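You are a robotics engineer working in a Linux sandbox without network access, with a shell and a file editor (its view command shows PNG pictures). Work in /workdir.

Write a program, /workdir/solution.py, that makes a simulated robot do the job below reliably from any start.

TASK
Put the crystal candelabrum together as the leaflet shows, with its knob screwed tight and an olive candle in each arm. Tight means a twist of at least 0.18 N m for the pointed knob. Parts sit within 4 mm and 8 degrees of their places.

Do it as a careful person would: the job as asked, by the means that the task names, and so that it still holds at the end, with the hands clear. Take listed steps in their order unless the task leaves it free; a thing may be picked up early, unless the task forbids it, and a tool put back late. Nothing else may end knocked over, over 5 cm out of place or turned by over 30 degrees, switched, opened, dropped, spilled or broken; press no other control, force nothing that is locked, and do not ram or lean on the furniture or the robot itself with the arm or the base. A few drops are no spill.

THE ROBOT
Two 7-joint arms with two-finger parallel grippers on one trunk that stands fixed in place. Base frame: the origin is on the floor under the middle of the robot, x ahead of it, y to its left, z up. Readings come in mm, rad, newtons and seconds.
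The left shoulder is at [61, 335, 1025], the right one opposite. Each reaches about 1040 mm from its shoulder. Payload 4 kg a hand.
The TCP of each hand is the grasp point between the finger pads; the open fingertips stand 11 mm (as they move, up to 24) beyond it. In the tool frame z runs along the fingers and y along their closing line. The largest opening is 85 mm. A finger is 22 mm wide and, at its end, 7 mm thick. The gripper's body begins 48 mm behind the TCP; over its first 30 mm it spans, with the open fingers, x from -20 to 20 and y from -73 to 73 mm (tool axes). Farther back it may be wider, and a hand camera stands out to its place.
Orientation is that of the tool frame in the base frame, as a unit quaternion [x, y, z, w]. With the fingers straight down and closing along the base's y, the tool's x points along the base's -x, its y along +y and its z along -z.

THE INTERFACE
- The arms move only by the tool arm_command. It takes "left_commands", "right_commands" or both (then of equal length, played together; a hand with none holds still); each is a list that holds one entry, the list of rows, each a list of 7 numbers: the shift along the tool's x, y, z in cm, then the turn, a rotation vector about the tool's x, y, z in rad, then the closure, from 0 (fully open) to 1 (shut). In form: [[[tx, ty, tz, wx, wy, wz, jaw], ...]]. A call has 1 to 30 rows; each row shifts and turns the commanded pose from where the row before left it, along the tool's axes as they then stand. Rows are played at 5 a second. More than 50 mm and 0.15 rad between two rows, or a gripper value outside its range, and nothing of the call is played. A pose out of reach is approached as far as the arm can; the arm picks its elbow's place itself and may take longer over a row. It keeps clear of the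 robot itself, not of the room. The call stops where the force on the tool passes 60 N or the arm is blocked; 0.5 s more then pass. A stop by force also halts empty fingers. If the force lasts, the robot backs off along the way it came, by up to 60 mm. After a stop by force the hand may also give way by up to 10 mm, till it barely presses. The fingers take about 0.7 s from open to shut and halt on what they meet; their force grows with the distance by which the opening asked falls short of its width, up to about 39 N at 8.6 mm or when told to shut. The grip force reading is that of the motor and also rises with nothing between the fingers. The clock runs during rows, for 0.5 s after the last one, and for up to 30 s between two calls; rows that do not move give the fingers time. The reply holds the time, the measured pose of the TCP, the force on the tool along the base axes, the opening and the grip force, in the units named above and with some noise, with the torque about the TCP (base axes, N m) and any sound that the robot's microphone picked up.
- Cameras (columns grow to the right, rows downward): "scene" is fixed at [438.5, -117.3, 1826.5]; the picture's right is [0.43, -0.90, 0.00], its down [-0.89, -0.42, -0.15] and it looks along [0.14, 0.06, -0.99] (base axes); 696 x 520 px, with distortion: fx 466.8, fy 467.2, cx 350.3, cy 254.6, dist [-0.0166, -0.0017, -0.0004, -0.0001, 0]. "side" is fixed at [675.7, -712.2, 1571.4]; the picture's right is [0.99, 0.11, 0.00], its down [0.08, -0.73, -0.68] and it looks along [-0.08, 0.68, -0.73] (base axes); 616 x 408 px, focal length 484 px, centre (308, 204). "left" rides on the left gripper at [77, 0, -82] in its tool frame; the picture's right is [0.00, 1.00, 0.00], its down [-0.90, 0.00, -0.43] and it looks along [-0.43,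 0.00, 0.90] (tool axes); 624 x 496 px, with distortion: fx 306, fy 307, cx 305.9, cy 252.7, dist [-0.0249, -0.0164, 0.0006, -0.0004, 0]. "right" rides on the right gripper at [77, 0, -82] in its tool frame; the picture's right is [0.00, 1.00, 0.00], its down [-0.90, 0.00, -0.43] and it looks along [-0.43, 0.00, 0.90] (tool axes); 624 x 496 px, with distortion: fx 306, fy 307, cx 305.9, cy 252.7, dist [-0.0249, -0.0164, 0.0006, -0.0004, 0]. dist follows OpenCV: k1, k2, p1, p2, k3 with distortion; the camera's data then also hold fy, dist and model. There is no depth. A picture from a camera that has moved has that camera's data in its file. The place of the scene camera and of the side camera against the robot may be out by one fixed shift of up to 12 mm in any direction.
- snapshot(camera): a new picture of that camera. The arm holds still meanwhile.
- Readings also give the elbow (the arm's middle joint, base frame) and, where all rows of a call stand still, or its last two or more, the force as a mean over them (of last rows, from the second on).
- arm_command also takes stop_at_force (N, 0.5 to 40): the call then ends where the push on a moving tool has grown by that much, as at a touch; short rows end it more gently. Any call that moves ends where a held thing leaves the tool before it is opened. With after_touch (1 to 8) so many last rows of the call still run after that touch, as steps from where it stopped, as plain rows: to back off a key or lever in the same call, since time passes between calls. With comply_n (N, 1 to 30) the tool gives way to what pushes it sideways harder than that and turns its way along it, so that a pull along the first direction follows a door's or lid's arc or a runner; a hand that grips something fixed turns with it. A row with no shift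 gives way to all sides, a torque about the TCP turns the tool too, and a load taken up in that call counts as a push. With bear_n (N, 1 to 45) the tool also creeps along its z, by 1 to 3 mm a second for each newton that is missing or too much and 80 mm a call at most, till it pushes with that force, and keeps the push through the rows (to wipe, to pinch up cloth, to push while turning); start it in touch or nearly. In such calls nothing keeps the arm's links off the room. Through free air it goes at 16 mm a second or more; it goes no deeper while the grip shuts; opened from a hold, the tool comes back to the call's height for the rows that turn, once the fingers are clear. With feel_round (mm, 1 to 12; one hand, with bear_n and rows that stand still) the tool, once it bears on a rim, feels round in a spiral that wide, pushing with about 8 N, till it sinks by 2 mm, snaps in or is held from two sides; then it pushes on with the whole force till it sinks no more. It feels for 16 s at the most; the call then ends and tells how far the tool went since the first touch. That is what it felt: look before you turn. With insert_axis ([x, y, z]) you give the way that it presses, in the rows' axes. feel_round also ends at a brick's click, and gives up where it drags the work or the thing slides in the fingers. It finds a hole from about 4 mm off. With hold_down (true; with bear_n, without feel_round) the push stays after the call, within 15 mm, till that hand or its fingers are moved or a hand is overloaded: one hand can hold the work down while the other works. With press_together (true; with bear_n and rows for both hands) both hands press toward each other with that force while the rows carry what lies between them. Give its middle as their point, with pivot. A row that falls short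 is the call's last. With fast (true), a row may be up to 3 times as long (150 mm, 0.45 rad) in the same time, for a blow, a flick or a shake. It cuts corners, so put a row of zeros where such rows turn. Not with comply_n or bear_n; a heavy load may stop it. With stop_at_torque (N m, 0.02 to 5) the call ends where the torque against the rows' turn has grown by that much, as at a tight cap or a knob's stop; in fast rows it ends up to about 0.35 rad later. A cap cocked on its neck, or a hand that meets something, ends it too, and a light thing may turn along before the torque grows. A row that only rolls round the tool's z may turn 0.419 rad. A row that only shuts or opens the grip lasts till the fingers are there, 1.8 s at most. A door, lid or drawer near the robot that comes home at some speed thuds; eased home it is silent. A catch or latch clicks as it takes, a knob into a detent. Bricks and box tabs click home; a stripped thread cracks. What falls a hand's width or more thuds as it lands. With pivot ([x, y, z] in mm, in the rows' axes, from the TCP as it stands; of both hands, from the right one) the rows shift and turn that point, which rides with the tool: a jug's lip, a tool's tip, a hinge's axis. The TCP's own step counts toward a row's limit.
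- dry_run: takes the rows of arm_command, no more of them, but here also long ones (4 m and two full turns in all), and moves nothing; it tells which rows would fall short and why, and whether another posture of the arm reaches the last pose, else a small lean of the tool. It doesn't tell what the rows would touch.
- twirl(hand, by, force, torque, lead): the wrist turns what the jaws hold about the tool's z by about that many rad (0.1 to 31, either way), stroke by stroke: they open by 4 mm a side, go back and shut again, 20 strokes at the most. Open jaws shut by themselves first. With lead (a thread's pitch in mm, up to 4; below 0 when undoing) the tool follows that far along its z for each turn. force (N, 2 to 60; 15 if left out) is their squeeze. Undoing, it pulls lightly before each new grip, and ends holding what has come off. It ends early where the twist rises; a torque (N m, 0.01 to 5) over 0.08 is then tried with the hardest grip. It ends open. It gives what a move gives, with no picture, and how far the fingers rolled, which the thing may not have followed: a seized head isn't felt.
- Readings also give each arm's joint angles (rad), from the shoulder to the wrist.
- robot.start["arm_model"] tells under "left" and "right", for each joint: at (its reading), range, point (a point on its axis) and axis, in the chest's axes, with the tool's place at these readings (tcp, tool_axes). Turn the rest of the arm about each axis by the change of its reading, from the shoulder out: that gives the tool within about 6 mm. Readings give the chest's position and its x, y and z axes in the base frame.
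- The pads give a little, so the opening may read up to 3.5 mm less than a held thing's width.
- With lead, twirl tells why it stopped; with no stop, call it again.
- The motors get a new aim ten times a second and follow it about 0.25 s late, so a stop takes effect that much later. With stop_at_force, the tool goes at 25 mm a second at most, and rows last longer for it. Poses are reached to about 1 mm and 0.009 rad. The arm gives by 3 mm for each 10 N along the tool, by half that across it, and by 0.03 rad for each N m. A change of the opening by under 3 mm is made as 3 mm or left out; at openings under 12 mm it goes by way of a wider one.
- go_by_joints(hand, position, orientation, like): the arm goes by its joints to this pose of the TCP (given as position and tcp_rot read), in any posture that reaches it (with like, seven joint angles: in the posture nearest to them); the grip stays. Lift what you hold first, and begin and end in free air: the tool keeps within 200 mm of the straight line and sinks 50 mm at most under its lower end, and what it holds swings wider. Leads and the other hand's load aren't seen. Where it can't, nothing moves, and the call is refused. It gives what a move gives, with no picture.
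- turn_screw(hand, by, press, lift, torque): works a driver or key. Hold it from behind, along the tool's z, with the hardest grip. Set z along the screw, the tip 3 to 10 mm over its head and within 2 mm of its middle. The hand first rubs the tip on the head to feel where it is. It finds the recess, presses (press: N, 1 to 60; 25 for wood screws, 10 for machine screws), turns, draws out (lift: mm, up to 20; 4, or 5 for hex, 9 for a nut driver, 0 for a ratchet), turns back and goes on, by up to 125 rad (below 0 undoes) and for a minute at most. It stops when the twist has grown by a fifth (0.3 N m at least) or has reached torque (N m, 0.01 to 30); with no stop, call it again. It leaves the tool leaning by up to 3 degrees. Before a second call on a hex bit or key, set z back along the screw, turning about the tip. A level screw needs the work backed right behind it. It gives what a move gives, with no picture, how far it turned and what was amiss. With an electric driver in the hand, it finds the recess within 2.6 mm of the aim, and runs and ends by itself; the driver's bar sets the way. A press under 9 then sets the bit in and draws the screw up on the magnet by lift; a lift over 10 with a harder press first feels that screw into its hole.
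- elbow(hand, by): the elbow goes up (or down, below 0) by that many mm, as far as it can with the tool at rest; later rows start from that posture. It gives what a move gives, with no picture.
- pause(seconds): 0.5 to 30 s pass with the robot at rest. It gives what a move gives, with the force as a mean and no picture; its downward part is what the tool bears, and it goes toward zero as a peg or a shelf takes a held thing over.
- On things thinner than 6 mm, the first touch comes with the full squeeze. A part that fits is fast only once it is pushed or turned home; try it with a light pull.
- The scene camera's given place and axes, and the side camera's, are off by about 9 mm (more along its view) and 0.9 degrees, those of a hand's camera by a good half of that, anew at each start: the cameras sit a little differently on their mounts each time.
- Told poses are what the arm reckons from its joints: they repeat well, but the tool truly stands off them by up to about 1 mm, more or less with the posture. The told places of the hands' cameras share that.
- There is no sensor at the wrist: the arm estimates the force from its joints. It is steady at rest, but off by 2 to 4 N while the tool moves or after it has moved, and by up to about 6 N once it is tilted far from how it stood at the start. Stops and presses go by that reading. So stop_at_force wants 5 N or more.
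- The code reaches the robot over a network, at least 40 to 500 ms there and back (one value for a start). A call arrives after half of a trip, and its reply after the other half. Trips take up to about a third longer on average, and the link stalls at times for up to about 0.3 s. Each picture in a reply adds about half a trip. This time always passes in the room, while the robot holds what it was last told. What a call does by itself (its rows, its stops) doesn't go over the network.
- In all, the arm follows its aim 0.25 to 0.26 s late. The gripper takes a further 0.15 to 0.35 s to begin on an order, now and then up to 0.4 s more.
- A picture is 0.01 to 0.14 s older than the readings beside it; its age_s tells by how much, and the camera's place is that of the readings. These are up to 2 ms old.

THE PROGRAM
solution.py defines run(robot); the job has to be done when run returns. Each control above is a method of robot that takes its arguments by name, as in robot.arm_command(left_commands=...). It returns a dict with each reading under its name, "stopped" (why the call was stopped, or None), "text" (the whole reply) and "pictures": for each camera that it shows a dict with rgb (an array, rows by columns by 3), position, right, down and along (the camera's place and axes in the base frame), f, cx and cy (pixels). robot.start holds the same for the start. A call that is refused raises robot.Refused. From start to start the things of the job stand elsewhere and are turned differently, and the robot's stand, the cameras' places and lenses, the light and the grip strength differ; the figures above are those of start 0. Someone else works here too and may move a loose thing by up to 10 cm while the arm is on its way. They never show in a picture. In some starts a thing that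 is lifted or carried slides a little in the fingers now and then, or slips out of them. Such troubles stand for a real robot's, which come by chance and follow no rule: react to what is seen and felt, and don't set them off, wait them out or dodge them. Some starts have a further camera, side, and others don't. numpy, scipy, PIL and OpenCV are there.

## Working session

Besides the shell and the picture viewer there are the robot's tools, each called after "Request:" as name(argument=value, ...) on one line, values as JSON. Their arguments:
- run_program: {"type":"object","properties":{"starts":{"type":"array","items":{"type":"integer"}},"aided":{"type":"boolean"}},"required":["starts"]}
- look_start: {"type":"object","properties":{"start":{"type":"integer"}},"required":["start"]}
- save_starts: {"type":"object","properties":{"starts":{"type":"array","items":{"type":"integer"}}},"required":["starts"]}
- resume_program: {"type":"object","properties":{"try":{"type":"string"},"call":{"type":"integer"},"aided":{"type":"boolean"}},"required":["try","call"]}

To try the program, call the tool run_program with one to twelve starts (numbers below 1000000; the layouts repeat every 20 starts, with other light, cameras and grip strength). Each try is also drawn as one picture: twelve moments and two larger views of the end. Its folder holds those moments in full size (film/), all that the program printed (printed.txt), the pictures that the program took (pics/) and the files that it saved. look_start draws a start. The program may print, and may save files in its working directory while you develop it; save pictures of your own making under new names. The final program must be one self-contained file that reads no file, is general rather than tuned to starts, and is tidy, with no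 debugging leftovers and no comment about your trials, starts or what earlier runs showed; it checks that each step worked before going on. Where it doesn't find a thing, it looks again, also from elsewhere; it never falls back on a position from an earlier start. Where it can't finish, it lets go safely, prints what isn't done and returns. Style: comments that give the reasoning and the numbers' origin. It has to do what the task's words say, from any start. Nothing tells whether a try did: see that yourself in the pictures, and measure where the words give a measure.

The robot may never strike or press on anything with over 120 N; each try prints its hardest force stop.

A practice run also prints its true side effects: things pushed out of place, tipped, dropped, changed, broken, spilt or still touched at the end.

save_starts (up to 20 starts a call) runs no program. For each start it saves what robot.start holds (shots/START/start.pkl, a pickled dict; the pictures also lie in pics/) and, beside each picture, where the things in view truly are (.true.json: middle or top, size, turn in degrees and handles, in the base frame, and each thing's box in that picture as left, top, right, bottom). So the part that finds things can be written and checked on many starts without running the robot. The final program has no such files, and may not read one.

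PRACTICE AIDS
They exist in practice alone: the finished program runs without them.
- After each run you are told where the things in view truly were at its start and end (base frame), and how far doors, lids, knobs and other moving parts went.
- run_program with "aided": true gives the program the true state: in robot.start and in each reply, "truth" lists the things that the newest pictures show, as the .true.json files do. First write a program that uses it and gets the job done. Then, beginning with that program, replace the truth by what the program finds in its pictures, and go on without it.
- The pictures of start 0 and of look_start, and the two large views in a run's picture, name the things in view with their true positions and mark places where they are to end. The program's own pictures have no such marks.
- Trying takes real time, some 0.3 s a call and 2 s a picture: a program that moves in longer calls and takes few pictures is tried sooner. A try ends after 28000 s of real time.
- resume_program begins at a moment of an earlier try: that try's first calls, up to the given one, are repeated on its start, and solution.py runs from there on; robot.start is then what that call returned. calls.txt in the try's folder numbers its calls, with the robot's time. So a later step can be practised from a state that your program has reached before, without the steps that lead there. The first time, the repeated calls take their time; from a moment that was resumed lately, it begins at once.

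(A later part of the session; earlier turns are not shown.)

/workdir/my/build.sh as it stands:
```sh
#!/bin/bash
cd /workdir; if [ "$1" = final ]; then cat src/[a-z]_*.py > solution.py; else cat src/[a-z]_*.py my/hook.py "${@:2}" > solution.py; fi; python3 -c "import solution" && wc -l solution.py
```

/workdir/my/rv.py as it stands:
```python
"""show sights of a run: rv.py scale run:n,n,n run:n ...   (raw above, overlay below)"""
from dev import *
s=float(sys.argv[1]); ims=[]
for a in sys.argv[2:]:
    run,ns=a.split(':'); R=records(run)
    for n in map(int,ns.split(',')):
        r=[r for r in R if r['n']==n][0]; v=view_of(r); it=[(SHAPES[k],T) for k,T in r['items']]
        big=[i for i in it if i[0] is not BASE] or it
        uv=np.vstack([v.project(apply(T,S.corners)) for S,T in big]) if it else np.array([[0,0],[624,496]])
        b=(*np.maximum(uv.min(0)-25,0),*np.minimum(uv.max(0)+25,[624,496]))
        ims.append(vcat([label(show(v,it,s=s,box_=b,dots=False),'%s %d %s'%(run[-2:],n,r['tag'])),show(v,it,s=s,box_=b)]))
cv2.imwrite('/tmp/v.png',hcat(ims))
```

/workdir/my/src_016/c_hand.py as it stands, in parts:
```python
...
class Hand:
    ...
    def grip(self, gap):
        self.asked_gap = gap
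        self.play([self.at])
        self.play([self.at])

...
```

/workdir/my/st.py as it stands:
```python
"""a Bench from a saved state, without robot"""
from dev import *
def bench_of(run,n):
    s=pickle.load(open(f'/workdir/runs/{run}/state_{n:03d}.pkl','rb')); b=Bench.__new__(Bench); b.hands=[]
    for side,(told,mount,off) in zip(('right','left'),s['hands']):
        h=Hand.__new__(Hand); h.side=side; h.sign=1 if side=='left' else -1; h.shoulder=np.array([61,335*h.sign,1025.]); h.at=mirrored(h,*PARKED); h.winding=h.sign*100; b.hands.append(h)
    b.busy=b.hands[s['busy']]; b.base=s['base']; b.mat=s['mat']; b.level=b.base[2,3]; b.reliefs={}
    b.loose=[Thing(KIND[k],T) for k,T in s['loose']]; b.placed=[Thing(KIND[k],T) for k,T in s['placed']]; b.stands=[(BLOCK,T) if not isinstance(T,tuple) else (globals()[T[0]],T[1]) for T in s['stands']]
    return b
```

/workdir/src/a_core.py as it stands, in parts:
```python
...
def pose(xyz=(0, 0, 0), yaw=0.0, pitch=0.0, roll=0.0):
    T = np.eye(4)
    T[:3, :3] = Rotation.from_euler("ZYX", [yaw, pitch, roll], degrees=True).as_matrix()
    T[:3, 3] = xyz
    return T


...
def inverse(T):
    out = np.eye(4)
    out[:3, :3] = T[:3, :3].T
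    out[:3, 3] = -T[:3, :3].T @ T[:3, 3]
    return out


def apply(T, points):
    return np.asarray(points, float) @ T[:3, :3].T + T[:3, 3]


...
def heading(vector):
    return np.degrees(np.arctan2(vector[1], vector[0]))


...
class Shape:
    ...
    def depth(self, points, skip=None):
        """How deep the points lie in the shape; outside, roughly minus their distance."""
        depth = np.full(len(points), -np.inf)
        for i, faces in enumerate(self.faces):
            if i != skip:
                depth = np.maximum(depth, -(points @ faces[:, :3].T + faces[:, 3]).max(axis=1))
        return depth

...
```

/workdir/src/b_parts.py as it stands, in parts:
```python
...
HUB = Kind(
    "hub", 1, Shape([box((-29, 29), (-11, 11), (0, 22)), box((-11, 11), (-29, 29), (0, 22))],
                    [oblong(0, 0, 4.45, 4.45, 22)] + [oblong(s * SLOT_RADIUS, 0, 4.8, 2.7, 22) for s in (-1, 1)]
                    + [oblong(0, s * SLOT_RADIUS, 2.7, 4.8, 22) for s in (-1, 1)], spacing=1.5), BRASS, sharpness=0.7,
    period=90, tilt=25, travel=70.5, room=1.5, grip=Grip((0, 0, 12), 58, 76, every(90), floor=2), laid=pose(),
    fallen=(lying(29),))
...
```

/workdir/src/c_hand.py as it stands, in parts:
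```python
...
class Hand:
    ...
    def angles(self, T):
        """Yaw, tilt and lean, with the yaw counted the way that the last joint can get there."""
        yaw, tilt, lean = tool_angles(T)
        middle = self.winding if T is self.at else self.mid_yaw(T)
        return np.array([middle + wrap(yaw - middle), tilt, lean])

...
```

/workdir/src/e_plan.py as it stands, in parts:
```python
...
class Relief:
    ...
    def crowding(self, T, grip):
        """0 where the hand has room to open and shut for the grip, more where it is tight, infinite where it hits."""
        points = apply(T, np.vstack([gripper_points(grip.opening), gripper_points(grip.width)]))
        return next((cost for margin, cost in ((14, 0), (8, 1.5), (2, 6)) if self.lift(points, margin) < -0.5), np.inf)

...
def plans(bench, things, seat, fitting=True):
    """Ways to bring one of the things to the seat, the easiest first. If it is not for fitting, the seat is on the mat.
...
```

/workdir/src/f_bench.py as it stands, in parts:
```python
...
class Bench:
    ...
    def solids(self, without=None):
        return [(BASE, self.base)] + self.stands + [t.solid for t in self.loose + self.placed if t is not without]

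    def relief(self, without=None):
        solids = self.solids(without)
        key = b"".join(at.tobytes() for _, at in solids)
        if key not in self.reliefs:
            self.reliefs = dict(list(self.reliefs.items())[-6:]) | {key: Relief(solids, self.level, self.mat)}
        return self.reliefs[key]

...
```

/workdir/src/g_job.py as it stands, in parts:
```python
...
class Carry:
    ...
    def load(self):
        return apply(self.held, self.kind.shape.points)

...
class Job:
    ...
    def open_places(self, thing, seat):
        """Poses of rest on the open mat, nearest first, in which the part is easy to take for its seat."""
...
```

View /tmp/v.png

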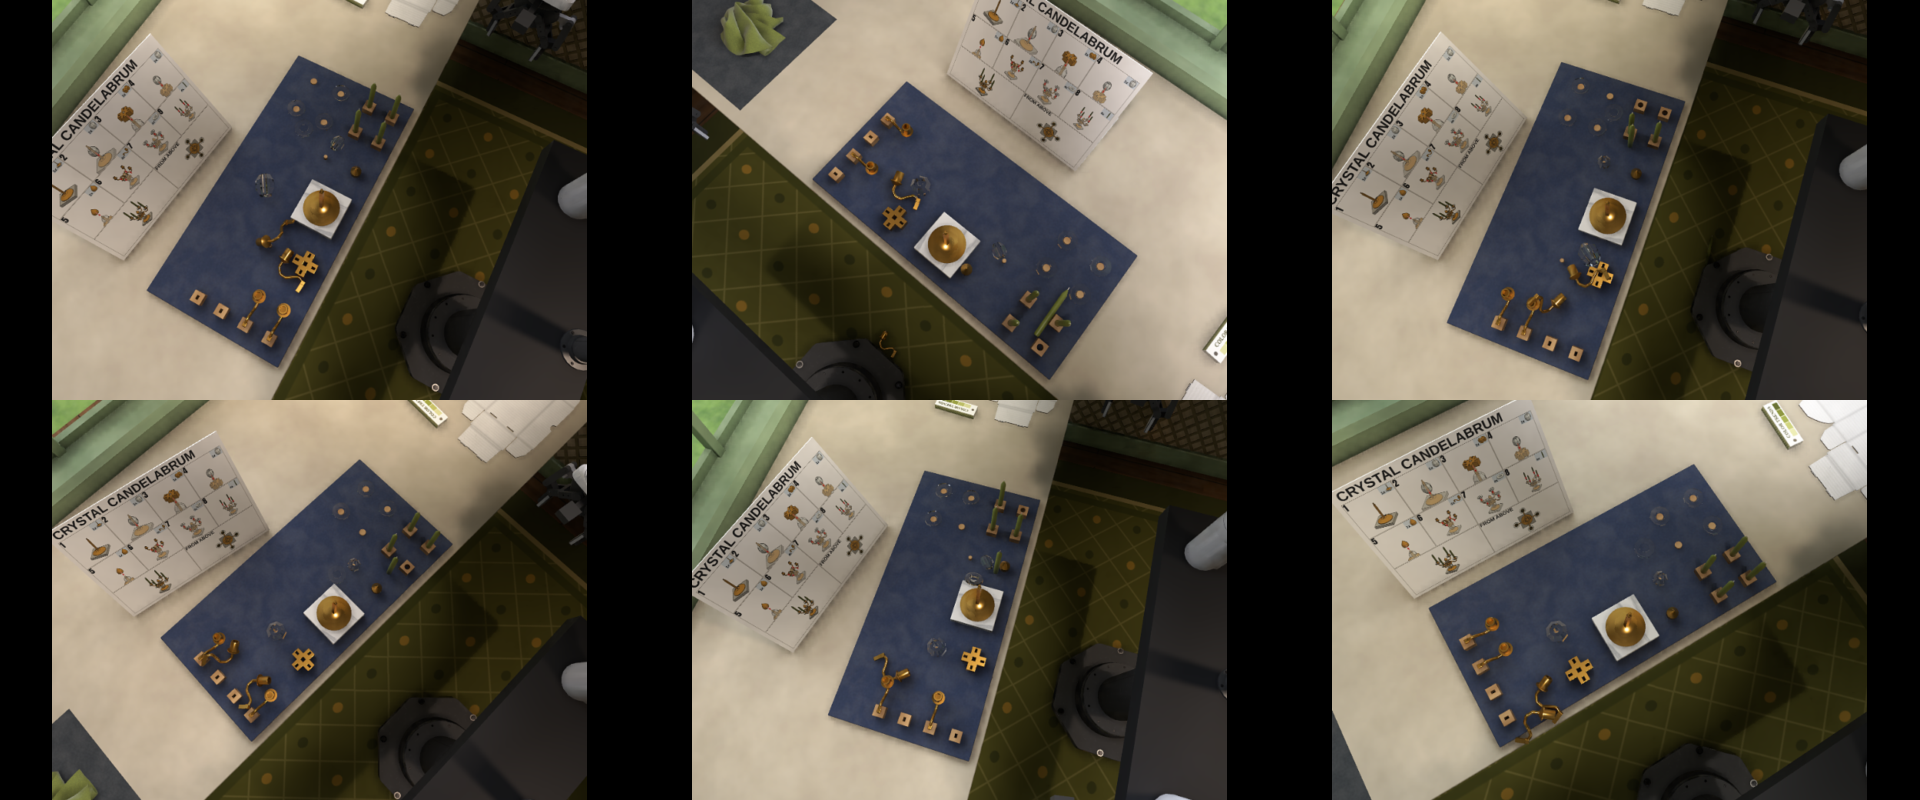

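```bash
cd /workdir; grep -H -B3 "MISHAP" runs/01[5-7]_*/log.txt | grep -v "^--" | cut -c6-190 | grep -A3 "PLAN\|pre d" | head -60; python3 - <<'EOF'
import pickle,glob,numpy as np
for f in sorted(glob.glob('runs/01[5-7]_*/replies.pkl')):
    C=pickle.load(open(f,'rb'))
    for i,(n,name,kw,rep) in enumerate(C):
        if rep.get('stopped') and 'left the tool' in rep['stopped']:
            side=[k for k in kw if k.endswith('commands')][0].split('_')[0]
            print(f,n,[(c[3][side+'_position'],round(c[3]['time'],1),c[3][side+'_finger_gap']) for c in C[i-3:i+1] if side+'_position' in c[3]])
EOF
```

```text
015_start33/log.txt- 129   394 PLAN 0.1s arm left from [628. 254. 786.] [180.    5.   -2.7] to [606.  12. 835.] [-0.2  5.   0. ]
015_start33/log.txt- 131   399   pre d [-0.3 -0.4  0. ] [-89.6   2.7   0. ] s1.12 j7 -10
015_start33/log.txt- 135   406    ! arm_command stopped in row 5 (left hand): the held thing left the tool; the commanded pose is now the measured one []
015_start33/log.txt: 135   406 MISHAP <run_path>.Mishap: stopped in row 5 (left hand): the held thing left the tool; the commanded pose is now the measured one
015_start33/log.txt- 238   586   aim [ 0.   0.2 29.4]
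--
015_start34/log.txt-  41    88 PLAN 0.2s hub left from [575. 126. 757.] [180.  25.   0.] to [605. -10. 833.] [180.  25.   0.]
015_start34/log.txt-  43    92   pre d [ 6.  -2.9  0. ] [-0.  0.  0.] s0.01 j7 -34
015_start34/log.txt:  43    92 MISHAP <run_path>.Mishap: the hub is not where it was
015_start34/log.txt- 141   504    ! arm_command None ['the right tool went since the first touch: [0.2, -0.3, -80.3]']
015_start34/log.txt- 141   504   feel [692.1 -15.3 849.8] [-0.1  1.   0. ]
--
015_start34/log.txt- 200   616 PLAN 0.1s arm left from [753. 253. 786.] [171.8  10.   -2.7] to [604.  12. 836.] [-0. 10.  0.]
015_start34/log.txt- 202   621   pre d [-9.9  0.3  0. ] [-89.5   2.7   0. ] s1.06 j7 -1
015_start34/log.txt- 206   629    ! arm_command stopped in row 5 (left hand): the held thing left the tool; the commanded pose is now the measured one []
015_start34/log.txt: 206   629 MISHAP <run_path>.Mishap: stopped in row 5 (left hand): the held thing left the tool; the commanded pose is now the measured one
015_start34/log.txt: 210   635 MISHAP <run_path>.Mishap: the left hand fell short of its aim
--
016_start37/log.txt-  53    96 PLAN 0.2s hub left from [575. 126. 757.] [180.  25.   0.] to [606.  -9. 833.] [180.  25.   0.]
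016_start37/log.txt-  55   100   pre d [-0.7 -0.2  0. ] [-0.2  0.   0. ] s1.15 j7 -28
016_start37/log.txt-  59   108    ! arm_command stopped in row 5 (left hand): the held thing left the tool; the commanded pose is now the measured one []
016_start37/log.txt:  59   108 MISHAP <run_path>.Mishap: stopped in row 5 (left hand): the held thing left the tool; the commanded pose is now the measured one
016_start39/log.txt- 182   563   lower False [-0.2 -1.6 -2.1] F [0.8 1.1 3.6]
--
016_start39/log.txt- 236   658 NO PLAN 0.0s arm
016_start39/log.txt- 236   658 NO PLAN 0.0s arm
016_start39/log.txt: 236   658 MISHAP <run_path>.Mishap: no arm can be taken as it lies
016_start39/log.txt- 262   699       candle [ 561. -231.  803.]  s0.94; candle [ 625. -311.  803.]  s1.17; candle [ 625. -230.  803.]  s1.21; candle [ 560. -311.  803.]  s0.97; ring [ 7
016_start39/log.txt- 262   699 NO PLAN 0.0s arm
016_start39/log.txt- 262   699 NO PLAN 0.0s arm
016_start39/log.txt: 262   699 MISHAP <run_path>.Mishap: no arm can be taken as it lies
016_start39/log.txt- 288   736       candle [ 560. -230.  803.]  s1.27; candle [ 625. -311.  803.]  s1.27; candle [ 625. -230.  803.]  s1.12; candle [ 560. -311.  803.]  s1.00; ring [ 7
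016_start39/log.txt- 288   736 NO PLAN 0.0s arm
016_start39/log.txt- 288   736 NO PLAN 0.0s arm
016_start39/log.txt: 288   736 MISHAP <run_path>.Mishap: no arm can be taken as it lies
016_start39/log.txt- 314   774       candle [ 560. -231.  803.]  s0.89; candle [ 626. -311.  803.]  s1.04; candle [ 625. -231.  803.]  s1.06; candle [ 560. -311.  803.]  s1.17; ring [ 7
016_start39/log.txt- 314   774 NO PLAN 0.0s arm
016_start39/log.txt- 314   774 NO PLAN 0.0s arm
016_start39/log.txt: 314   774 MISHAP <run_path>.Mishap: no arm can be taken as it lies
016_start39/log.txt- 340   810       candle [ 561. -231.  803.]  s0.92; candle [ 625. -311.  803.]  s1.03; candle [ 626. -231.  803.]  s1.15; candle [ 560. -311.  803.]  s1.09; ring [ 7
016_start39/log.txt- 340   810 NO PLAN 0.0s arm
016_start39/log.txt- 340   810 NO PLAN 0.0s arm
016_start39/log.txt: 340   810 MISHAP <run_path>.Mishap: no arm can be taken as it lies
016_start39/log.txt- 366   848       candle [ 561. -231.  803.]  s1.01; candle [ 625. -311.  803.]  s1.11; candle [ 626. -230.  803.]  s1.19; candle [ 560. -311.  803.]  s1.15; ring [ 7
016_start39/log.txt- 366   848 NO PLAN 0.0s arm
016_start39/log.txt- 366   848 NO PLAN 0.0s arm
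016_start39/log.txt: 366   848 MISHAP <run_path>.Mishap: no arm can be taken as it lies
017_start45/log.txt-  90   155 PLAN 0.5s knob  (0, 0, 12) right from [ 575. -135.  757.] [-130.9    0.     0. ] to [605. -11. 897.] [-135.    0.    0.]
017_start45/log.txt-  92   159   pre d [-2.8  0.2  0. ] [-6.  0.  0.] s0.03 j7 28
017_start45/log.txt-  92   159   pre d [ 19.4 -23.7   0. ] [-1.  0.  0.] s0.06 j7 28
017_start45/log.txt:  92   159 MISHAP <run_path>.Mishap: the knob is not where it was
017_start45/log.txt- 118   184       candle [ 560. -230.  803.]  s1.00; candle [ 625. -311.  803.]  s1.24; candle [ 560. -310.  803.]  s1.07; candle [ 625. -230.  803.]  s1.19; arm [566
017_start45/log.txt- 118   184 NO PLAN 0.4s knob
017_start45/log.txt- 118   184 NO PLAN 0.4s knob
017_start45/log.txt: 118   184 MISHAP <run_path>.Mishap: no knob can be taken as it lies
017_start45/log.txt- 144   215       candle [ 561. -230.  803.]  s1.01; candle [ 625. -311.  803.]  s1.12; candle [ 560. -310.  803.]  s1.19; candle [ 626. -230.  803.]  s1.20; arm [566
017_start45/log.txt- 144   215 NO PLAN 0.4s knob
017_start45/log.txt- 144   215 NO PLAN 0.4s knob
017_start45/log.txt: 144   215 MISHAP <run_path>.Mishap: no knob can be taken as it lies
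017_start45/log.txt- 170   245       candle [ 561. -230.  803.]  s1.25; candle [ 625. -311.  803.]  s1.44; candle [ 560. -310.  803.]  s1.15; candle [ 625. -230.  803.]  s1.17; arm [566
runs/016_start37/replies.pkl 59 [([569.7, 125.5, 768.8], 103.6, 75.9), ([569.2, 125.3, 769.1], 105.6, 58.1), ([569.2, 125.3, 769.1], 106.5, 58.1), ([569.5, 125.3, 793.2], 108.0, 47.6)]
```

```bash
cd /workdir
sed -i "s#s=pickle.load(open(f'/workdir/runs/{run}/state_{n:03d}.pkl','rb'))#s=pickle.load(open(os.path.join('/workdir/runs',run,f'state_{n:03d}.pkl'),'rb'))#" my/st.py
mkdir -p my/mockstate; cp /tmp/mock1/state_*.pkl my/mockstate/; ls my/mockstate
cat > my/mc1.py <<'EOF'
"""is a moved hub / knob always pickable?  mc1.py kind n seed"""
from st import *
kind=KIND[sys.argv[1]]; N=int(sys.argv[2]); rng=np.random.default_rng(int(sys.argv[3]))
f=[f for f in sorted(glob.glob('/workdir/my/mockstate/*.pkl')) if pickle.load(open(f,'rb'))['kind']==kind.name][0]
b=bench_of('/workdir/my/mockstate',int(f[-7:-4])); t=[x for x in b.loose if x.kind is kind][0]; T0=t.at.copy()
seat=b.base@pose((0,0,88 if kind is HUB else 152)); j=Job.__new__(Job); j.bench=b
others=b.solids(t); res=[]
while len(res)<N:
    a=rng.uniform(0,7); r=rng.uniform(30,100); T=pose(T0[:3,3]+(r*np.cos(a),r*np.sin(a),0),rng.uniform(0,360))
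    P=apply(T,np.vstack([kind.shape.points,kind.shape.corners]))
    if T[0,3]<535 or max(S.depth(apply(inverse(A),P)).max() for S,A in others)>-2: continue
    t.at=T; t0=time.time(); p=next(plans(b,[t],seat),None); how='direct'
    if p is None:
        how='NONE'
        if any(plans(b,[t],t.at,fitting=False)):
            how='NOPLACE'
            for at in itertools.islice(j.open_places(t,seat),25):
                p=next(plans(b,[t],at,False),None)
                if p: how='move'; break
    res.append(how); print(how,T[:2,3].round(),round(heading(T[:,0])),'' if p is None else (p.hand.side,p.hand.angles(p.pick).round(),p.grip.aside,p.grip.opening,b.relief(t).crowding(p.pick,p.grip)),'%.1fs'%(time.time()-t0),flush=True)
print({h:res.count(h) for h in set(res)})
EOF
(python3 my/mc1.py knob 200 1 > /tmp/mc_knob.txt 2>&1; python3 my/mc1.py hub 200 1 > /tmp/mc_hub.txt 2>&1) &
sleep 20; cat /tmp/mc_knob.txt | head; my/build.sh dev
```

```text
state_055.pkl
state_073.pkl
state_090.pkl
state_107.pkl
state_122.pkl
state_128.pkl
state_139.pkl
state_160.pkl
state_162.pkl
state_183.pkl
state_211.pkl
state_240.pkl
state_242.pkl
state_261.pkl
state_283.pkl
state_306.pkl
state_313.pkl
state_324.pkl
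state_331.pkl
state_341.pkl
state_348.pkl
state_358.pkl
state_365.pkl
state_375.pkl
state_382.pkl
state_399.pkl
state_416.pkl
state_429.pkl
state_433.pkl
state_446.pkl
state_472.pkl
direct [ 623. -116.] 152 ('right', array([-43.,   0.,   0.]), 0.0, 46, 0) 0.4s
direct [ 627. -162.] -162 ('right', array([-147.,    0.,    0.]), 0.0, 46, 1.5) 0.3s
direct [ 535. -136.] 145 ('right', array([-80.,   0.,   0.]), 0.0, 46, 0) 0.4s
direct [582. -86.] -90 ('right', array([-255.,    0.,    0.]), 0.0, 46, 6) 0.4s
direct [647. -99.] -165 ('right', array([-270.,    0.,    0.]), 0.0, 46, 0) 0.3s
direct [560. -96.] -11 ('right', array([-266.,    0.,    0.]), 0.0, 46, 0) 0.4s
direct [ 541. -152.] -136 ('right', array([-121.,    0.,    0.]), 0.0, 46, 0) 0.4s
direct [ 623. -189.] -30 ('right', array([-75., -20.,  -0.]), 0.0, 46, 1.5) 0.3s
direct [ 639. -116.] 165 ('right', array([-30.,   0.,   0.]), 0.0, 46, 1.5) 0.3s
direct [ 643. -103.] -53 ('right', array([-248.,    0.,    0.]), 0.0, 46, 1.5) 0.3s
1683 solution.py
```

```bash
cd /workdir; pkill -f mc1.py; sleep 1; pkill -f mc1.py; rm my/mockstate/*; find /tmp/mock1 -name 'state_*' -mmin -40 -exec cp {} my/mockstate/ \; ; ls my/mockstate | tr '\n' ' '
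nohup sh -c 'python3 my/mc1.py knob 300 1 > /tmp/mc_knob.txt 2>&1; python3 my/mc1.py hub 300 1 > /tmp/mc_hub.txt 2>&1' >/dev/null 2>&1 &
```

```text
state_055.pkl state_073.pkl state_090.pkl state_107.pkl state_128.pkl state_160.pkl state_211.pkl state_242.pkl state_313.pkl state_331.pkl state_348.pkl state_365.pkl state_382.pkl state_399.pkl state_416.pkl state_433.pkl 
```

Request:
run_program(starts=[54,55,56,57,58,59])

```text
start 54: the program ran to its end; ended at 775 s after 374 calls; force stops 0; side effects: none; picture: runs/021_start54/film.png
truly, at the start (base frame, mm): large crystal bead middle [670.0, 125.0, 771.0], turned -90.0 degrees; small crystal bead middle [660.0, -135.0, 763.0], turned -90.0 degrees; slotted hub middle [575.0, 125.0, 756.0], turned -90.0 degrees; candle arm middle [751.0, 266.0, 781.0], turned -90.0 degrees; candle arm middle [689.0, 266.0, 781.0], turned -90.0 degrees; candle arm middle [627.0, 266.0, 781.0], turned -90.0 degrees; candle arm middle [565.0, 266.0, 781.0], turned -90.0 degrees; crystal drip ring middle [710.0, -220.0, 750.0], turned -90.0 degrees; crystal drip ring middle [710.0, -315.0, 750.0], turned -90.0 degrees; crystal drip ring middle [792.0, -220.0, 750.0], turned -90.0 degrees; crystal drip ring middle [792.0, -315.0, 750.0], turned -90.0 degrees; olive candle middle [560.0, -230.0, 807.0], turned -90.0 degrees; olive candle middle [560.0, -310.0, 807.0], turned -90.0 degrees; olive candle middle [625.0, -230.0, 807.0], turned -90.0 degrees; olive candle middle [625.0, -310.0, 807.0], turned -90.0 degrees; pointed knob middle [575.0, -135.0, 763.0], turned -90.0 degrees
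truly, at the end (base frame, mm): large crystal bead middle [606.0, -10.0, 807.0], turned -91.0 degrees; small crystal bead middle [606.0, -10.0, 873.0], turned -97.0 degrees; slotted hub middle [606.0, -10.0, 844.0], turned -90.0 degrees; candle arm middle [545.0, -10.0, 869.0], turned 180.0 degrees; candle arm middle [605.0, -71.0, 869.0], turned -90.0 degrees; candle arm middle [606.0, 51.0, 869.0], turned 90.0 degrees; candle arm middle [666.0, -10.0, 869.0], turned 0.0 degrees; crystal drip ring middle [606.0, 79.0, 884.0], turned -89.0 degrees; crystal drip ring middle [694.0, -11.0, 884.0], turned -86.0 degrees; crystal drip ring middle [517.0, -9.0, 884.0], turned -86.0 degrees; crystal drip ring middle [605.0, -99.0, 884.0], turned -91.0 degrees; olive candle middle [605.0, -101.0, 945.0], turned -90.0 degrees; olive candle middle [514.0, -9.0, 945.0], turned -91.0 degrees; olive candle middle [697.0, -10.0, 945.0], turned -76.0 degrees; olive candle middle [606.0, 81.0, 945.0], turned -89.0 degrees; pointed knob middle [605.0, -10.0, 909.0], turned -121.0 degrees
hub: the hub is not where it was
done: the candelabrum is together

start 55: the program ran to its end; ended at 916 s after 399 calls; force stops 0; side effects: none; picture: runs/021_start55/film.png
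truly, at the start (base frame, mm): large crystal bead middle [670.0, 125.0, 771.0], turned -90.0 degrees; small crystal bead middle [660.0, -135.0, 763.0], turned -90.0 degrees; slotted hub middle [575.0, 125.0, 756.0], turned -90.0 degrees; candle arm middle [751.0, 266.0, 781.0], turned -90.0 degrees; candle arm middle [689.0, 266.0, 781.0], turned -90.0 degrees; candle arm middle [627.0, 266.0, 781.0], turned -90.0 degrees; candle arm middle [565.0, 266.0, 781.0], turned -90.0 degrees; crystal drip ring middle [710.0, -220.0, 750.0], turned -90.0 degrees; crystal drip ring middle [710.0, -315.0, 750.0], turned -90.0 degrees; crystal drip ring middle [792.0, -220.0, 750.0], turned -90.0 degrees; crystal drip ring middle [792.0, -315.0, 750.0], turned -90.0 degrees; olive candle middle [560.0, -230.0, 807.0], turned -90.0 degrees; olive candle middle [560.0, -310.0, 807.0], turned -90.0 degrees; olive candle middle [625.0, -230.0, 807.0], turned -90.0 degrees; olive candle middle [625.0, -310.0, 807.0], turned -90.0 degrees; pointed knob middle [575.0, -135.0, 763.0], turned -90.0 degrees
truly, at the end (base frame, mm): large crystal bead middle [604.0, -9.0, 807.0], turned -90.0 degrees; small crystal bead middle [605.0, -9.0, 873.0], turned -45.0 degrees; slotted hub middle [604.0, -9.0, 844.0], turned -90.0 degrees; candle arm middle [543.0, -9.0, 869.0], turned 179.0 degrees; candle arm middle [604.0, -70.0, 869.0], turned -90.0 degrees; candle arm middle [604.0, 51.0, 869.0], turned 90.0 degrees; candle arm middle [665.0, -9.0, 869.0], turned 0.0 degrees; crystal drip ring middle [604.0, 80.0, 884.0], turned -85.0 degrees; crystal drip ring middle [694.0, -10.0, 884.0], turned -119.0 degrees; crystal drip ring middle [604.0, -97.0, 884.0], turned -120.0 degrees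; crystal drip ring middle [514.0, -8.0, 884.0], turned -90.0 degrees; olive candle middle [604.0, 82.0, 945.0], turned -90.0 degrees; olive candle middle [695.0, -9.0, 945.0], turned -91.0 degrees; olive candle middle [604.0, -100.0, 945.0], turned -90.0 degrees; olive candle middle [512.0, -7.0, 945.0], turned -89.0 degrees; pointed knob middle [604.0, -10.0, 909.0], turned -91.0 degrees
done: the candelabrum is together

start 56: the program ran to its end; ended at 780 s after 385 calls; force stops 0; side effects: none; picture: runs/021_start56/film.png
truly, at the start (base frame, mm): large crystal bead middle [670.0, 125.0, 771.0], turned -90.0 degrees; small crystal bead middle [660.0, -135.0, 763.0], turned -90.0 degrees; slotted hub middle [575.0, 125.0, 756.0], turned -90.0 degrees; candle arm middle [751.0, 266.0, 781.0], turned -90.0 degrees; candle arm middle [689.0, 266.0, 781.0], turned -90.0 degrees; candle arm middle [627.0, 266.0, 781.0], turned -90.0 degrees; candle arm middle [565.0, 266.0, 781.0], turned -90.0 degrees; crystal drip ring middle [710.0, -220.0, 750.0], turned -90.0 degrees; crystal drip ring middle [710.0, -315.0, 750.0], turned -90.0 degrees; crystal drip ring middle [792.0, -220.0, 750.0], turned -90.0 degrees; crystal drip ring middle [792.0, -315.0, 750.0], turned -90.0 degrees; olive candle middle [560.0, -230.0, 807.0], turned -90.0 degrees; olive candle middle [560.0, -310.0, 807.0], turned -90.0 degrees; olive candle middle [625.0, -230.0, 807.0], turned -90.0 degrees; olive candle middle [625.0, -310.0, 807.0], turned -90.0 degrees; pointed knob middle [575.0, -135.0, 763.0], turned -90.0 degrees
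truly, at the end (base frame, mm): large crystal bead middle [605.0, -10.0, 807.0], turned -90.0 degrees; small crystal bead middle [606.0, -9.0, 873.0], turned -92.0 degrees; slotted hub middle [606.0, -10.0, 844.0], turned -180.0 degrees; candle arm middle [545.0, -10.0, 869.0], turned 180.0 degrees; candle arm middle [606.0, -71.0, 869.0], turned -90.0 degrees; candle arm middle [606.0, 51.0, 869.0], turned 90.0 degrees; candle arm middle [667.0, -10.0, 869.0], turned 0.0 degrees; crystal drip ring middle [606.0, 79.0, 884.0], turned -91.0 degrees; crystal drip ring middle [695.0, -10.0, 884.0], turned -120.0 degrees; crystal drip ring middle [517.0, -10.0, 884.0], turned -90.0 degrees; crystal drip ring middle [606.0, -99.0, 884.0], turned -90.0 degrees; olive candle middle [606.0, 81.0, 945.0], turned -90.0 degrees; olive candle middle [697.0, -10.0, 945.0], turned -91.0 degrees; olive candle middle [606.0, -101.0, 945.0], turned -90.0 degrees; olive candle middle [515.0, -10.0, 945.0], turned -90.0 degrees; pointed knob middle [605.0, -10.0, 909.0], turned -120.0 degrees
hub: the hub is not where it was
done: the candelabrum is together

start 57: the program ran to its end; ended at 934 s after 439 calls; force stops 0; side effects: none; picture: runs/021_start57/film.png
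truly, at the start (base frame, mm): large crystal bead middle [670.0, 125.0, 771.0], turned -90.0 degrees; small crystal bead middle [660.0, -135.0, 763.0], turned -90.0 degrees; slotted hub middle [575.0, 125.0, 756.0], turned -90.0 degrees; candle arm middle [751.0, 266.0, 781.0], turned -90.0 degrees; candle arm middle [689.0, 266.0, 781.0], turned -90.0 degrees; candle arm middle [627.0, 266.0, 781.0], turned -90.0 degrees; candle arm middle [565.0, 266.0, 781.0], turned -90.0 degrees; crystal drip ring middle [710.0, -220.0, 750.0], turned -90.0 degrees; crystal drip ring middle [710.0, -315.0, 750.0], turned -90.0 degrees; crystal drip ring middle [792.0, -220.0, 750.0], turned -90.0 degrees; crystal drip ring middle [792.0, -315.0, 750.0], turned -90.0 degrees; olive candle middle [560.0, -230.0, 807.0], turned -90.0 degrees; olive candle middle [560.0, -310.0, 807.0], turned -90.0 degrees; olive candle middle [625.0, -230.0, 807.0], turned -90.0 degrees; olive candle middle [625.0, -310.0, 807.0], turned -90.0 degrees; pointed knob middle [575.0, -135.0, 763.0], turned -90.0 degrees
truly, at the end (base frame, mm): large crystal bead middle [606.0, -10.0, 807.0], turned -91.0 degrees; small crystal bead middle [606.0, -9.0, 873.0], turned -91.0 degrees; slotted hub middle [606.0, -9.0, 844.0], turned -91.0 degrees; candle arm middle [606.0, -70.0, 869.0], turned -91.0 degrees; candle arm middle [607.0, 51.0, 869.0], turned 89.0 degrees; candle arm middle [546.0, -8.0, 869.0], turned 179.0 degrees; candle arm middle [667.0, -10.0, 869.0], turned -1.0 degrees; crystal drip ring middle [607.0, 79.0, 884.0], turned -91.0 degrees; crystal drip ring middle [696.0, -10.0, 884.0], turned -121.0 degrees; crystal drip ring middle [518.0, -8.0, 884.0], turned -90.0 degrees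; crystal drip ring middle [607.0, -98.0, 884.0], turned -90.0 degrees; olive candle middle [608.0, 82.0, 945.0], turned -93.0 degrees; olive candle middle [698.0, -10.0, 945.0], turned -93.0 degrees; olive candle middle [515.0, -8.0, 945.0], turned -90.0 degrees; olive candle middle [607.0, -101.0, 945.0], turned -91.0 degrees; pointed knob middle [606.0, -10.0, 909.0], turned -123.0 degrees
knob: stopped in row 5 (right hand): the held thing left the tool; the commanded pose is now the measured one
done: the candelabrum is together

start 58: the program ran to its end; ended at 859 s after 394 calls; force stops 0; side effects: none; picture: runs/021_start58/film.png
truly, at the start (base frame, mm): large crystal bead middle [670.0, 125.0, 771.0], turned -90.0 degrees; small crystal bead middle [660.0, -135.0, 763.0], turned -90.0 degrees; slotted hub middle [575.0, 125.0, 756.0], turned -90.0 degrees; candle arm middle [751.0, 266.0, 781.0], turned -90.0 degrees; candle arm middle [689.0, 266.0, 781.0], turned -90.0 degrees; candle arm middle [627.0, 266.0, 781.0], turned -90.0 degrees; candle arm middle [565.0, 266.0, 781.0], turned -90.0 degrees; crystal drip ring middle [710.0, -220.0, 750.0], turned -90.0 degrees; crystal drip ring middle [710.0, -315.0, 750.0], turned -90.0 degrees; crystal drip ring middle [792.0, -220.0, 750.0], turned -90.0 degrees; crystal drip ring middle [792.0, -315.0, 750.0], turned -90.0 degrees; olive candle middle [560.0, -230.0, 807.0], turned -90.0 degrees; olive candle middle [560.0, -310.0, 807.0], turned -90.0 degrees; olive candle middle [625.0, -230.0, 807.0], turned -90.0 degrees; olive candle middle [625.0, -310.0, 807.0], turned -90.0 degrees; pointed knob middle [575.0, -135.0, 763.0], turned -90.0 degrees
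truly, at the end (base frame, mm): large crystal bead middle [606.0, -10.0, 807.0], turned -90.0 degrees; small crystal bead middle [606.0, -10.0, 873.0], turned -90.0 degrees; slotted hub middle [606.0, -11.0, 844.0], turned -90.0 degrees; candle arm middle [545.0, -11.0, 869.0], turned -180.0 degrees; candle arm middle [606.0, 50.0, 869.0], turned 90.0 degrees; candle arm middle [607.0, -72.0, 869.0], turned -90.0 degrees; candle arm middle [666.0, -10.0, 869.0], turned 0.0 degrees; crystal drip ring middle [605.0, 79.0, 884.0], turned -91.0 degrees; crystal drip ring middle [696.0, -10.0, 884.0], turned -119.0 degrees; crystal drip ring middle [517.0, -11.0, 884.0], turned -90.0 degrees; crystal drip ring middle [607.0, -100.0, 884.0], turned -90.0 degrees; olive candle middle [605.0, 81.0, 945.0], turned -89.0 degrees; olive candle middle [697.0, -10.0, 945.0], turned -91.0 degrees; olive candle middle [607.0, -102.0, 945.0], turned -90.0 degrees; olive candle middle [514.0, -11.0, 945.0], turned -89.0 degrees; pointed knob middle [605.0, -10.0, 909.0], turned -113.0 degrees
done: the candelabrum is together

start 59: the program ran to its end; ended at 835 s after 351 calls; force stops 0; side effects: none; picture: runs/021_start59/film.png
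truly, at the start (base frame, mm): large crystal bead middle [670.0, 125.0, 771.0], turned -90.0 degrees; small crystal bead middle [660.0, -135.0, 763.0], turned -90.0 degrees; slotted hub middle [575.0, 125.0, 756.0], turned -90.0 degrees; candle arm middle [751.0, 266.0, 781.0], turned -90.0 degrees; candle arm middle [689.0, 266.0, 781.0], turned -90.0 degrees; candle arm middle [627.0, 266.0, 781.0], turned -90.0 degrees; candle arm middle [565.0, 266.0, 781.0], turned -90.0 degrees; crystal drip ring middle [710.0, -220.0, 750.0], turned -90.0 degrees; crystal drip ring middle [710.0, -315.0, 750.0], turned -90.0 degrees; crystal drip ring middle [792.0, -220.0, 750.0], turned -90.0 degrees; crystal drip ring middle [792.0, -315.0, 750.0], turned -90.0 degrees; olive candle middle [560.0, -230.0, 807.0], turned -90.0 degrees; olive candle middle [560.0, -310.0, 807.0], turned -90.0 degrees; olive candle middle [625.0, -230.0, 807.0], turned -90.0 degrees; olive candle middle [625.0, -310.0, 807.0], turned -90.0 degrees; pointed knob middle [575.0, -135.0, 763.0], turned -90.0 degrees
truly, at the end (base frame, mm): large crystal bead middle [605.0, -10.0, 807.0], turned -91.0 degrees; small crystal bead middle [605.0, -10.0, 873.0], turned -92.0 degrees; slotted hub middle [606.0, -10.0, 844.0], turned -90.0 degrees; candle arm middle [533.0, -106.0, 751.0], turned 10.0 degrees; candle arm middle [605.0, -71.0, 869.0], turned -90.0 degrees; candle arm middle [606.0, 50.0, 869.0], turned 89.0 degrees; candle arm middle [666.0, -11.0, 869.0], turned 0.0 degrees; crystal drip ring middle [710.0, -220.0, 750.0], turned -90.0 degrees; crystal drip ring middle [710.0, -315.0, 750.0], turned -90.0 degrees; crystal drip ring middle [792.0, -220.0, 750.0], turned -90.0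 degrees; crystal drip ring middle [792.0, -315.0, 750.0], turned -90.0 degrees; olive candle middle [560.0, -230.0, 807.0], turned -90.0 degrees; olive candle middle [560.0, -310.0, 807.0], turned -90.0 degrees; olive candle middle [625.0, -230.0, 807.0], turned -90.0 degrees; olive candle middle [625.0, -310.0, 807.0], turned -90.0 degrees; pointed knob middle [605.0, -10.0, 909.0], turned -130.0 degrees
arm: stopped in row 13 (left hand): the held thing left the tool; the commanded pose is now the measured one
arm: no loose arm is to be seen
arm: no loose arm is to be seen
arm: no loose arm is to be seen
arm: no loose arm is to be seen
arm: no loose arm is to be seen
arm: no loose arm is to be seen
stopped: gave up on the arm; not in place: 1 arm, 4 ring, 4 candle
```

```bash
cd /workdir; tail -1 /tmp/mc_knob.txt /tmp/mc_hub.txt; grep -v "^direct" /tmp/mc_knob.txt /tmp/mc_hub.txt | cut -c1-140 | head -50; sed -n '/PLAN.*arm/,$p' runs/021_start59/log.txt | cut -c1-170 | sed -n 1,75p
```

```text
/tmp/mc_knob.txt:move [598. -83.] 114 ('right', array([-261.,   -5.,   -0.]), 7, 35.2, 1.5) 7.8s
/tmp/mc_knob.txt:move [ 595. -200.] 152 ('right', array([-283.,    5.,    0.]), -7, 35.2, 6) 5.4s
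/tmp/mc_knob.txt:NONE [ 595. -212.] -70  2.6s
/tmp/mc_knob.txt:move [610. -83.] -57 ('right', array([-282.,   -5.,    0.]), 7, 35.2, 6) 11.3s
/tmp/mc_knob.txt:move [ 590. -201.] 167 ('right', array([-268.,    5.,    0.]), -7, 35.2, 6) 5.0s
/tmp/mc_knob.txt:move [ 593. -196.] -117 ('right', array([-282.,    0.,    0.]), -7, 35.2, 6) 4.9s
/tmp/mc_knob.txt:NONE [ 593. -223.] 39  1.9s
/tmp/mc_knob.txt:{'direct': 293, 'move': 5, 'NONE': 2}
/tmp/mc_hub.txt:move [579. 199.] -70 ('left', array([110., -15.,   0.]), 7, 67, 6) 1.1s
/tmp/mc_hub.txt:NONE [590.  77.] 48  1.3s
/tmp/mc_hub.txt:move [597. 184.] 135 ('left', array([225.,  20.,   0.]), -7, 67, 6) 1.6s
/tmp/mc_hub.txt:move [587. 186.] 139 ('left', array([229.,  10.,   0.]), -7, 67, 6) 0.7s
/tmp/mc_hub.txt:move [603.  81.] 130 ('right', array([-50.,  20.,   0.]), 7, 67, 6) 3.8s
/tmp/mc_hub.txt:NONE [609. 197.] 142  0.4s
/tmp/mc_hub.txt:NONE [603. 207.] 108  0.4s
/tmp/mc_hub.txt:NONE [595. 216.] -10  0.4s
/tmp/mc_hub.txt:move [578.  79.] -146 ('left', array([124.,  20.,   0.]), -7, 67, 6) 3.1s
/tmp/mc_hub.txt:move [637. 200.] -64 ('left', array([296.,  30.,   0.]), -7, 67, 6) 0.9s
/tmp/mc_hub.txt:NONE [635.  78.] -140  0.4s
/tmp/mc_hub.txt:move [640.  88.] -151 ('left', array([29., 10.,  0.]), -7, 67, 6) 3.4s
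/tmp/mc_hub.txt:move [621.  82.] -41 ('left', array([49., 15.,  0.]), -7, 67, 6) 3.8s
/tmp/mc_hub.txt:NONE [604.  76.] -45  0.5s
/tmp/mc_hub.txt:{'NONE': 6, 'move': 8, 'direct': 286}
 117   478 PLAN 0.2s arm  (65.6, 0, 58) left from [565. 252. 785.] [23.7 14.   2.6] to [626.  -9. 835.] [112.5  15.    0. ]
 119   481   pre d [1.  0.1 0. ] [-89.7   2.7  -0. ] s0.94 j7 123
 123   489   took gap 19.1 grip 22.7 held [-0.3  0.   0.2]
 125   495   part d [-0.5 -0.3  0.8] [-0.   0.5 -0.1] s0.54 j7 34
 125   495   guide d [0.3 0.1 0. ] [604.5  -8.8 832.1] yaw -0.5 s0.64
 125   495    toward [0.6 0.8 0. ]
 128   501   aim True [ 0.2 -0.3  0.4] [-0.1  0.3 -0.2]
 129   503   lower True [-0.8 -1.3 19.5] F [ 0.3 -0.1  0. ]
 130   504     lean False [ 0.5 -0.3 17.3] F [ 0.4 -1.6  0.6] gap 19.1
 131   506     lean False [ 0.4 -1.2 15.5] F [ 0.4  0.1 -1.7] gap 19.1
 132   509   lower True [ 1.1 -1.7 -1.1] F [ 1.  -1.1  1.3]
 133   509   is_in True ratio 0.89
 137   514   shows True [ 0.5 -0.4  0. ] s1.00
 138   514 PLAN 0.1s arm  (65.6, 0, 58) left from [752. 252. 785.] [156.8   9.   -2.5] to [604. -30. 835.] [157.  10.   0.]
 140   518   pre d [-1.3  0.1  0. ] [-89.5   2.7   0. ] s1.14 j7 5
 144   526   took gap 19.1 grip 22.5 held [-0.2  0.  -0.6]
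 146   531   part d [  1.2  -0.2 -16.2] [-0.3 -0.5 -0.1] s0.67 j7 -23
 146   531   guide d [ 0.3 -0.2  0. ] [604.8  -9.  832.1] yaw 0.1 s0.52
 146   531    toward [ 0.6 -0.8  0. ]
 147   535    ! arm_command stopped in row 13 (left hand): the held thing left the tool; the commanded pose is now the measured one ['heard: thud']
 147   535 MISHAP <run_path>.Mishap: stopped in row 13 (left hand): the held thing left the tool; the commanded pose is now the measured one
 175   567 stock 5.0s base [604.7  -9.9 744.1] -0.04 off [-0.1 -1.2  0.1] mat [ 524.7 -364.9] [864.7 345.1] missing {'arm': 1}
 175   567       candle [ 560. -230.  803.]  s0.98; candle [ 625. -311.  803.]  s1.16; candle [ 625. -230.  803.]  s1.10; candle [ 560. -311.  803.]  s1.13; arm [689. 252
 175   567   shows False [-0.1  1.1  0. ] s0.03
 177   576 PLAN 0.1s arm  (65.6, 0, 58) left from [689. 252. 785.] [156.8   9.   -2.5] to [605. -30. 835.] [157.6  10.    0. ]
 179   580   pre d [-1.1 -0.2  0. ] [-89.3   2.7   0. ] s1.13 j7 -9
 183   588   took gap 19.5 grip 22.7 held [ 0.4  0.  -0.5]
 185   592   part d [1.4 0.7 1.1] [-0.9 -0.2  0.7] s0.66 j7 -27
 185   592   guide d [-0.   0.1  0. ] [604.8  -8.9 832.1] yaw 0.2 s0.57
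 185   592    toward [ 0.6 -0.8  0. ]
 188   600   aim True [ 0.1  0.1 -0.1] [ 0.  -0.1 -0. ]
 189   602   lower True [-1.5  2.  20.3] F [ 0.5 -1.   0.7]
 190   603     lean False [ 0.1  0.1 17.9] F [ 0.9  0.5 -1.1] gap 19.5
 191   605     lean False [ 0.2  0.6 15.6] F [0.  0.2 0.1] gap 19.5
 192   607   lower True [ 0.   0.8 -0. ] F [ 0.  -1.2  0.6]
 193   607   is_in True ratio 0.83
 197   612   shows True [-0.8 -0.3  0. ] s1.04
 198   612 PLAN 0.1s arm  (65.6, 0, 58) left from [627. 252. 785.] [202.5   6.   -2.5] to [605.  13. 835.] [22.7  5.   0. ]
 200   617   pre d [-0.4 -0.3  0. ] [-89.5   2.7   0. ] s1.11 j7 -54
 204   625   took gap 19.5 grip 23.1 held [-0.1  0.   0.3]
 207   633   part d [ 0.1 -0.5  0.6] [-0.2 -0.2 -0.3] s0.76 j7 111
 207   633   guide d [ 0.3 -0.5  0. ] [605.2  -9.4 832.1] yaw -0.3 s0.60
 207   633    toward [0.6 0.8 0. ]
 210   639   aim True [ 0.1  0.  -0.5] [-0.2  0.1  0.1]
 211   641   lower True [-0.7 -2.4 20.5] F [-1.3  0.7 -1.6]
 212   643     lean False [-0.7 -1.1 18.9] F [ 0.4 -1.6  0.3] gap 19.5
 213   645     lean True [ 0.  -1.2 16. ] F [ 0.5  1.6 -0.6] gap 19.5
 214   648   lower True [-0.3 -1.4  0.2] F [-1.4  1.2  1.1]
 215   648   is_in True ratio 0.98
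 219   652   shows True [ 0.7 -0.1  0. ] s1.01
 219   652 MISHAP <run_path>.Mishap: no loose arm is to be seen
 245   686 stock 4.7s base [604.7  -9.9 744.1] -0.04 off [-0.1 -1.2  0.1] mat [ 524.7 -364.9] [864.7 345.1] missing {'arm': 1}
 245   686       candle [ 560. -231.  803.]  s1.05; candle [ 625. -310.  803.]  s1.20; candle [ 625. -230.  803.]  s1.15; candle [ 560. -311.  803.]  s0.95; ring [ 793. -
 245   686   shows False [ 2.1 -3.5  0. ] s0.16
 245   686 MISHAP <run_path>.Mishap: no loose arm is to be seen
 271   721 stock 5.4s base [604.7  -9.9 744.1] -0.04 off [-0.1 -1.2  0.1] mat [ 524.7 -364.9] [864.7 345.1] missing {'arm': 1}
 271   721       candle [ 560. -230.  803.]  s1.54; candle [ 624. -311.  803.]  s1.27; candle [ 624. -230.  803.]  s1.13; candle [ 559. -311.  803.]  s1.40; ring [ 792. -
 271   721   shows False [-0.4 -0.3  0. ] s0.07
 271   721 MISHAP <run_path>.Mishap: no loose arm is to be seen
 297   756 stock 4.9s base [604.7  -9.9 744.1] -0.04 off [-0.1 -1.2  0.1] mat [ 524.7 -364.9] [864.7 345.1] missing {'arm': 1}
 297   756       candle [ 560. -230.  803.]  s0.88; candle [ 625. -311.  803.]  s1.04; candle [ 625. -230.  803.]  s1.10; candle [ 560. -310.  802.]  s1.16; ring [ 792. -
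 297   756   shows False [-1.4  3.1  0. ] s0.05
 297   756 MISHAP <run_path>.Mishap: no loose arm is to be seen
 323   789 stock 4.7s base [604.7  -9.9 744.1] -0.04 off [-0.1 -1.2  0.1] mat [ 524.7 -364.9] [864.7 345.1] missing {'arm': 1}
 323   789       candle [ 560. -230.  803.]  s0.88; candle [ 625. -311.  803.]  s1.24; candle [ 625. -230.  803.]  s1.12; candle [ 559. -311.  802.]  s0.92; ring [ 792. -
 323   789   shows False [-0.1  3.1  0. ] s0.05
 323   789 MISHAP <run_path>.Mishap: no loose arm is to be seen
 349   824 stock 4.5s base [604.7  -9.9 744.1] -0.04 off [-0.1 -1.2  0.1] mat [ 524.7 -364.9] [864.7 345.1] missing {'arm': 1}
 349   824       candle [ 560. -231.  803.]  s1.02; candle [ 625. -310.  803.]  s1.02; candle [ 625. -230.  803.]  s1.15; candle [ 560. -310.  802.]  s0.98; ring [ 793. -
 349   824   shows False [ 2.7 -3.6  0. ] s0.19
 349   824 MISHAP <run_path>.Mishap: no loose arm is to be seen
 351   835 endtail: option used in invalid context -- 1
```

```bash
cd /workdir; python3 - <<'EOF'
import pickle,numpy as np
np.set_printoptions(suppress=True,precision=2,linewidth=200)
C=pickle.load(open('runs/021_start59/replies.pkl','rb'))
for n,name,kw,rep in C:
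    if 141<=n<=148:
        print(n,name,rep.get('time'),rep.get('left_position'),rep.get('left_finger_gap'),rep.get('left_gripper_force'),rep.get('left_force'),rep.get('stopped'),len(kw.get('left_commands',[[]])[0]))
        if n==147: print(np.array(kw['left_commands'][0]))
EOF
python3 my/rv.py 3 021_start59:146,125,185; grep -h "part d" runs/021*/log.txt | awk '{print}' | cut -c1-80 | awk -F'[][]' '{split($2,a," "); if (a[3]<-3) print}'
```

```text
141 arm_command 521.3 [748.5, 236.0, 817.6] 42.1 0.0 [0.3, -0.1, 0.5] None 11
142 arm_command 523.4 [749.4, 235.7, 818.1] 19.5 22.5 [0.4, -0.5, 0.6] None 1
143 arm_command 524.4 [749.4, 235.7, 818.1] 19.5 22.6 [0.5, -0.3, 0.5] None 1
144 arm_command 526.2 [749.1, 234.9, 841.8] 19.1 22.5 [0.5, -0.1, -1.9] None 5
145 arm_command 530.8 [600.7, -96.0, 1015.1] 19.1 22.7 [0.4, -1.0, -1.1] None 19
146 snapshot None None None None None None 0
147 arm_command 535.1 [596.2, -102.7, 948.6] 0.0 17.8 [-0.2, -0.3, -0.6] stopped in row 13 (left hand): the held thing left the tool; the commanded pose is now the measured one 13
[[-0.12  0.07  0.54  0.01  0.    0.    1.  ]
 [-0.12  0.08  0.54  0.01  0.    0.    1.  ]
 [-0.12  0.08  0.54  0.01  0.    0.    1.  ]
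 [-0.12  0.09  0.54  0.01  0.    0.    1.  ]
 [-0.13  0.09  0.54  0.01  0.    0.    1.  ]
 [-0.13  0.1   0.54  0.01  0.    0.    1.  ]
 [-0.13  0.1   0.54  0.01  0.    0.    1.  ]
 [-0.13  0.11  0.53  0.01  0.    0.    1.  ]
 [-0.14  0.11  0.53  0.01  0.    0.    1.  ]
 [-0.14  0.12  0.53  0.01  0.    0.    1.  ]
 [-0.14  0.12  0.53  0.01  0.    0.    1.  ]
 [-0.14  0.13  0.53  0.01  0.    0.    1.  ]
 [ 0.    0.    0.   -0.    0.    0.    1.  ]]
148 arm_command 536.9 [596.2, -102.7, 948.4] 25.0 0.0 [-0.1, -0.2, -0.6] None 1
 146   531   part d [  1.2  -0.2 -16.2] [-0.3 -0.5 -0.1] s0.67 j7 -23
```

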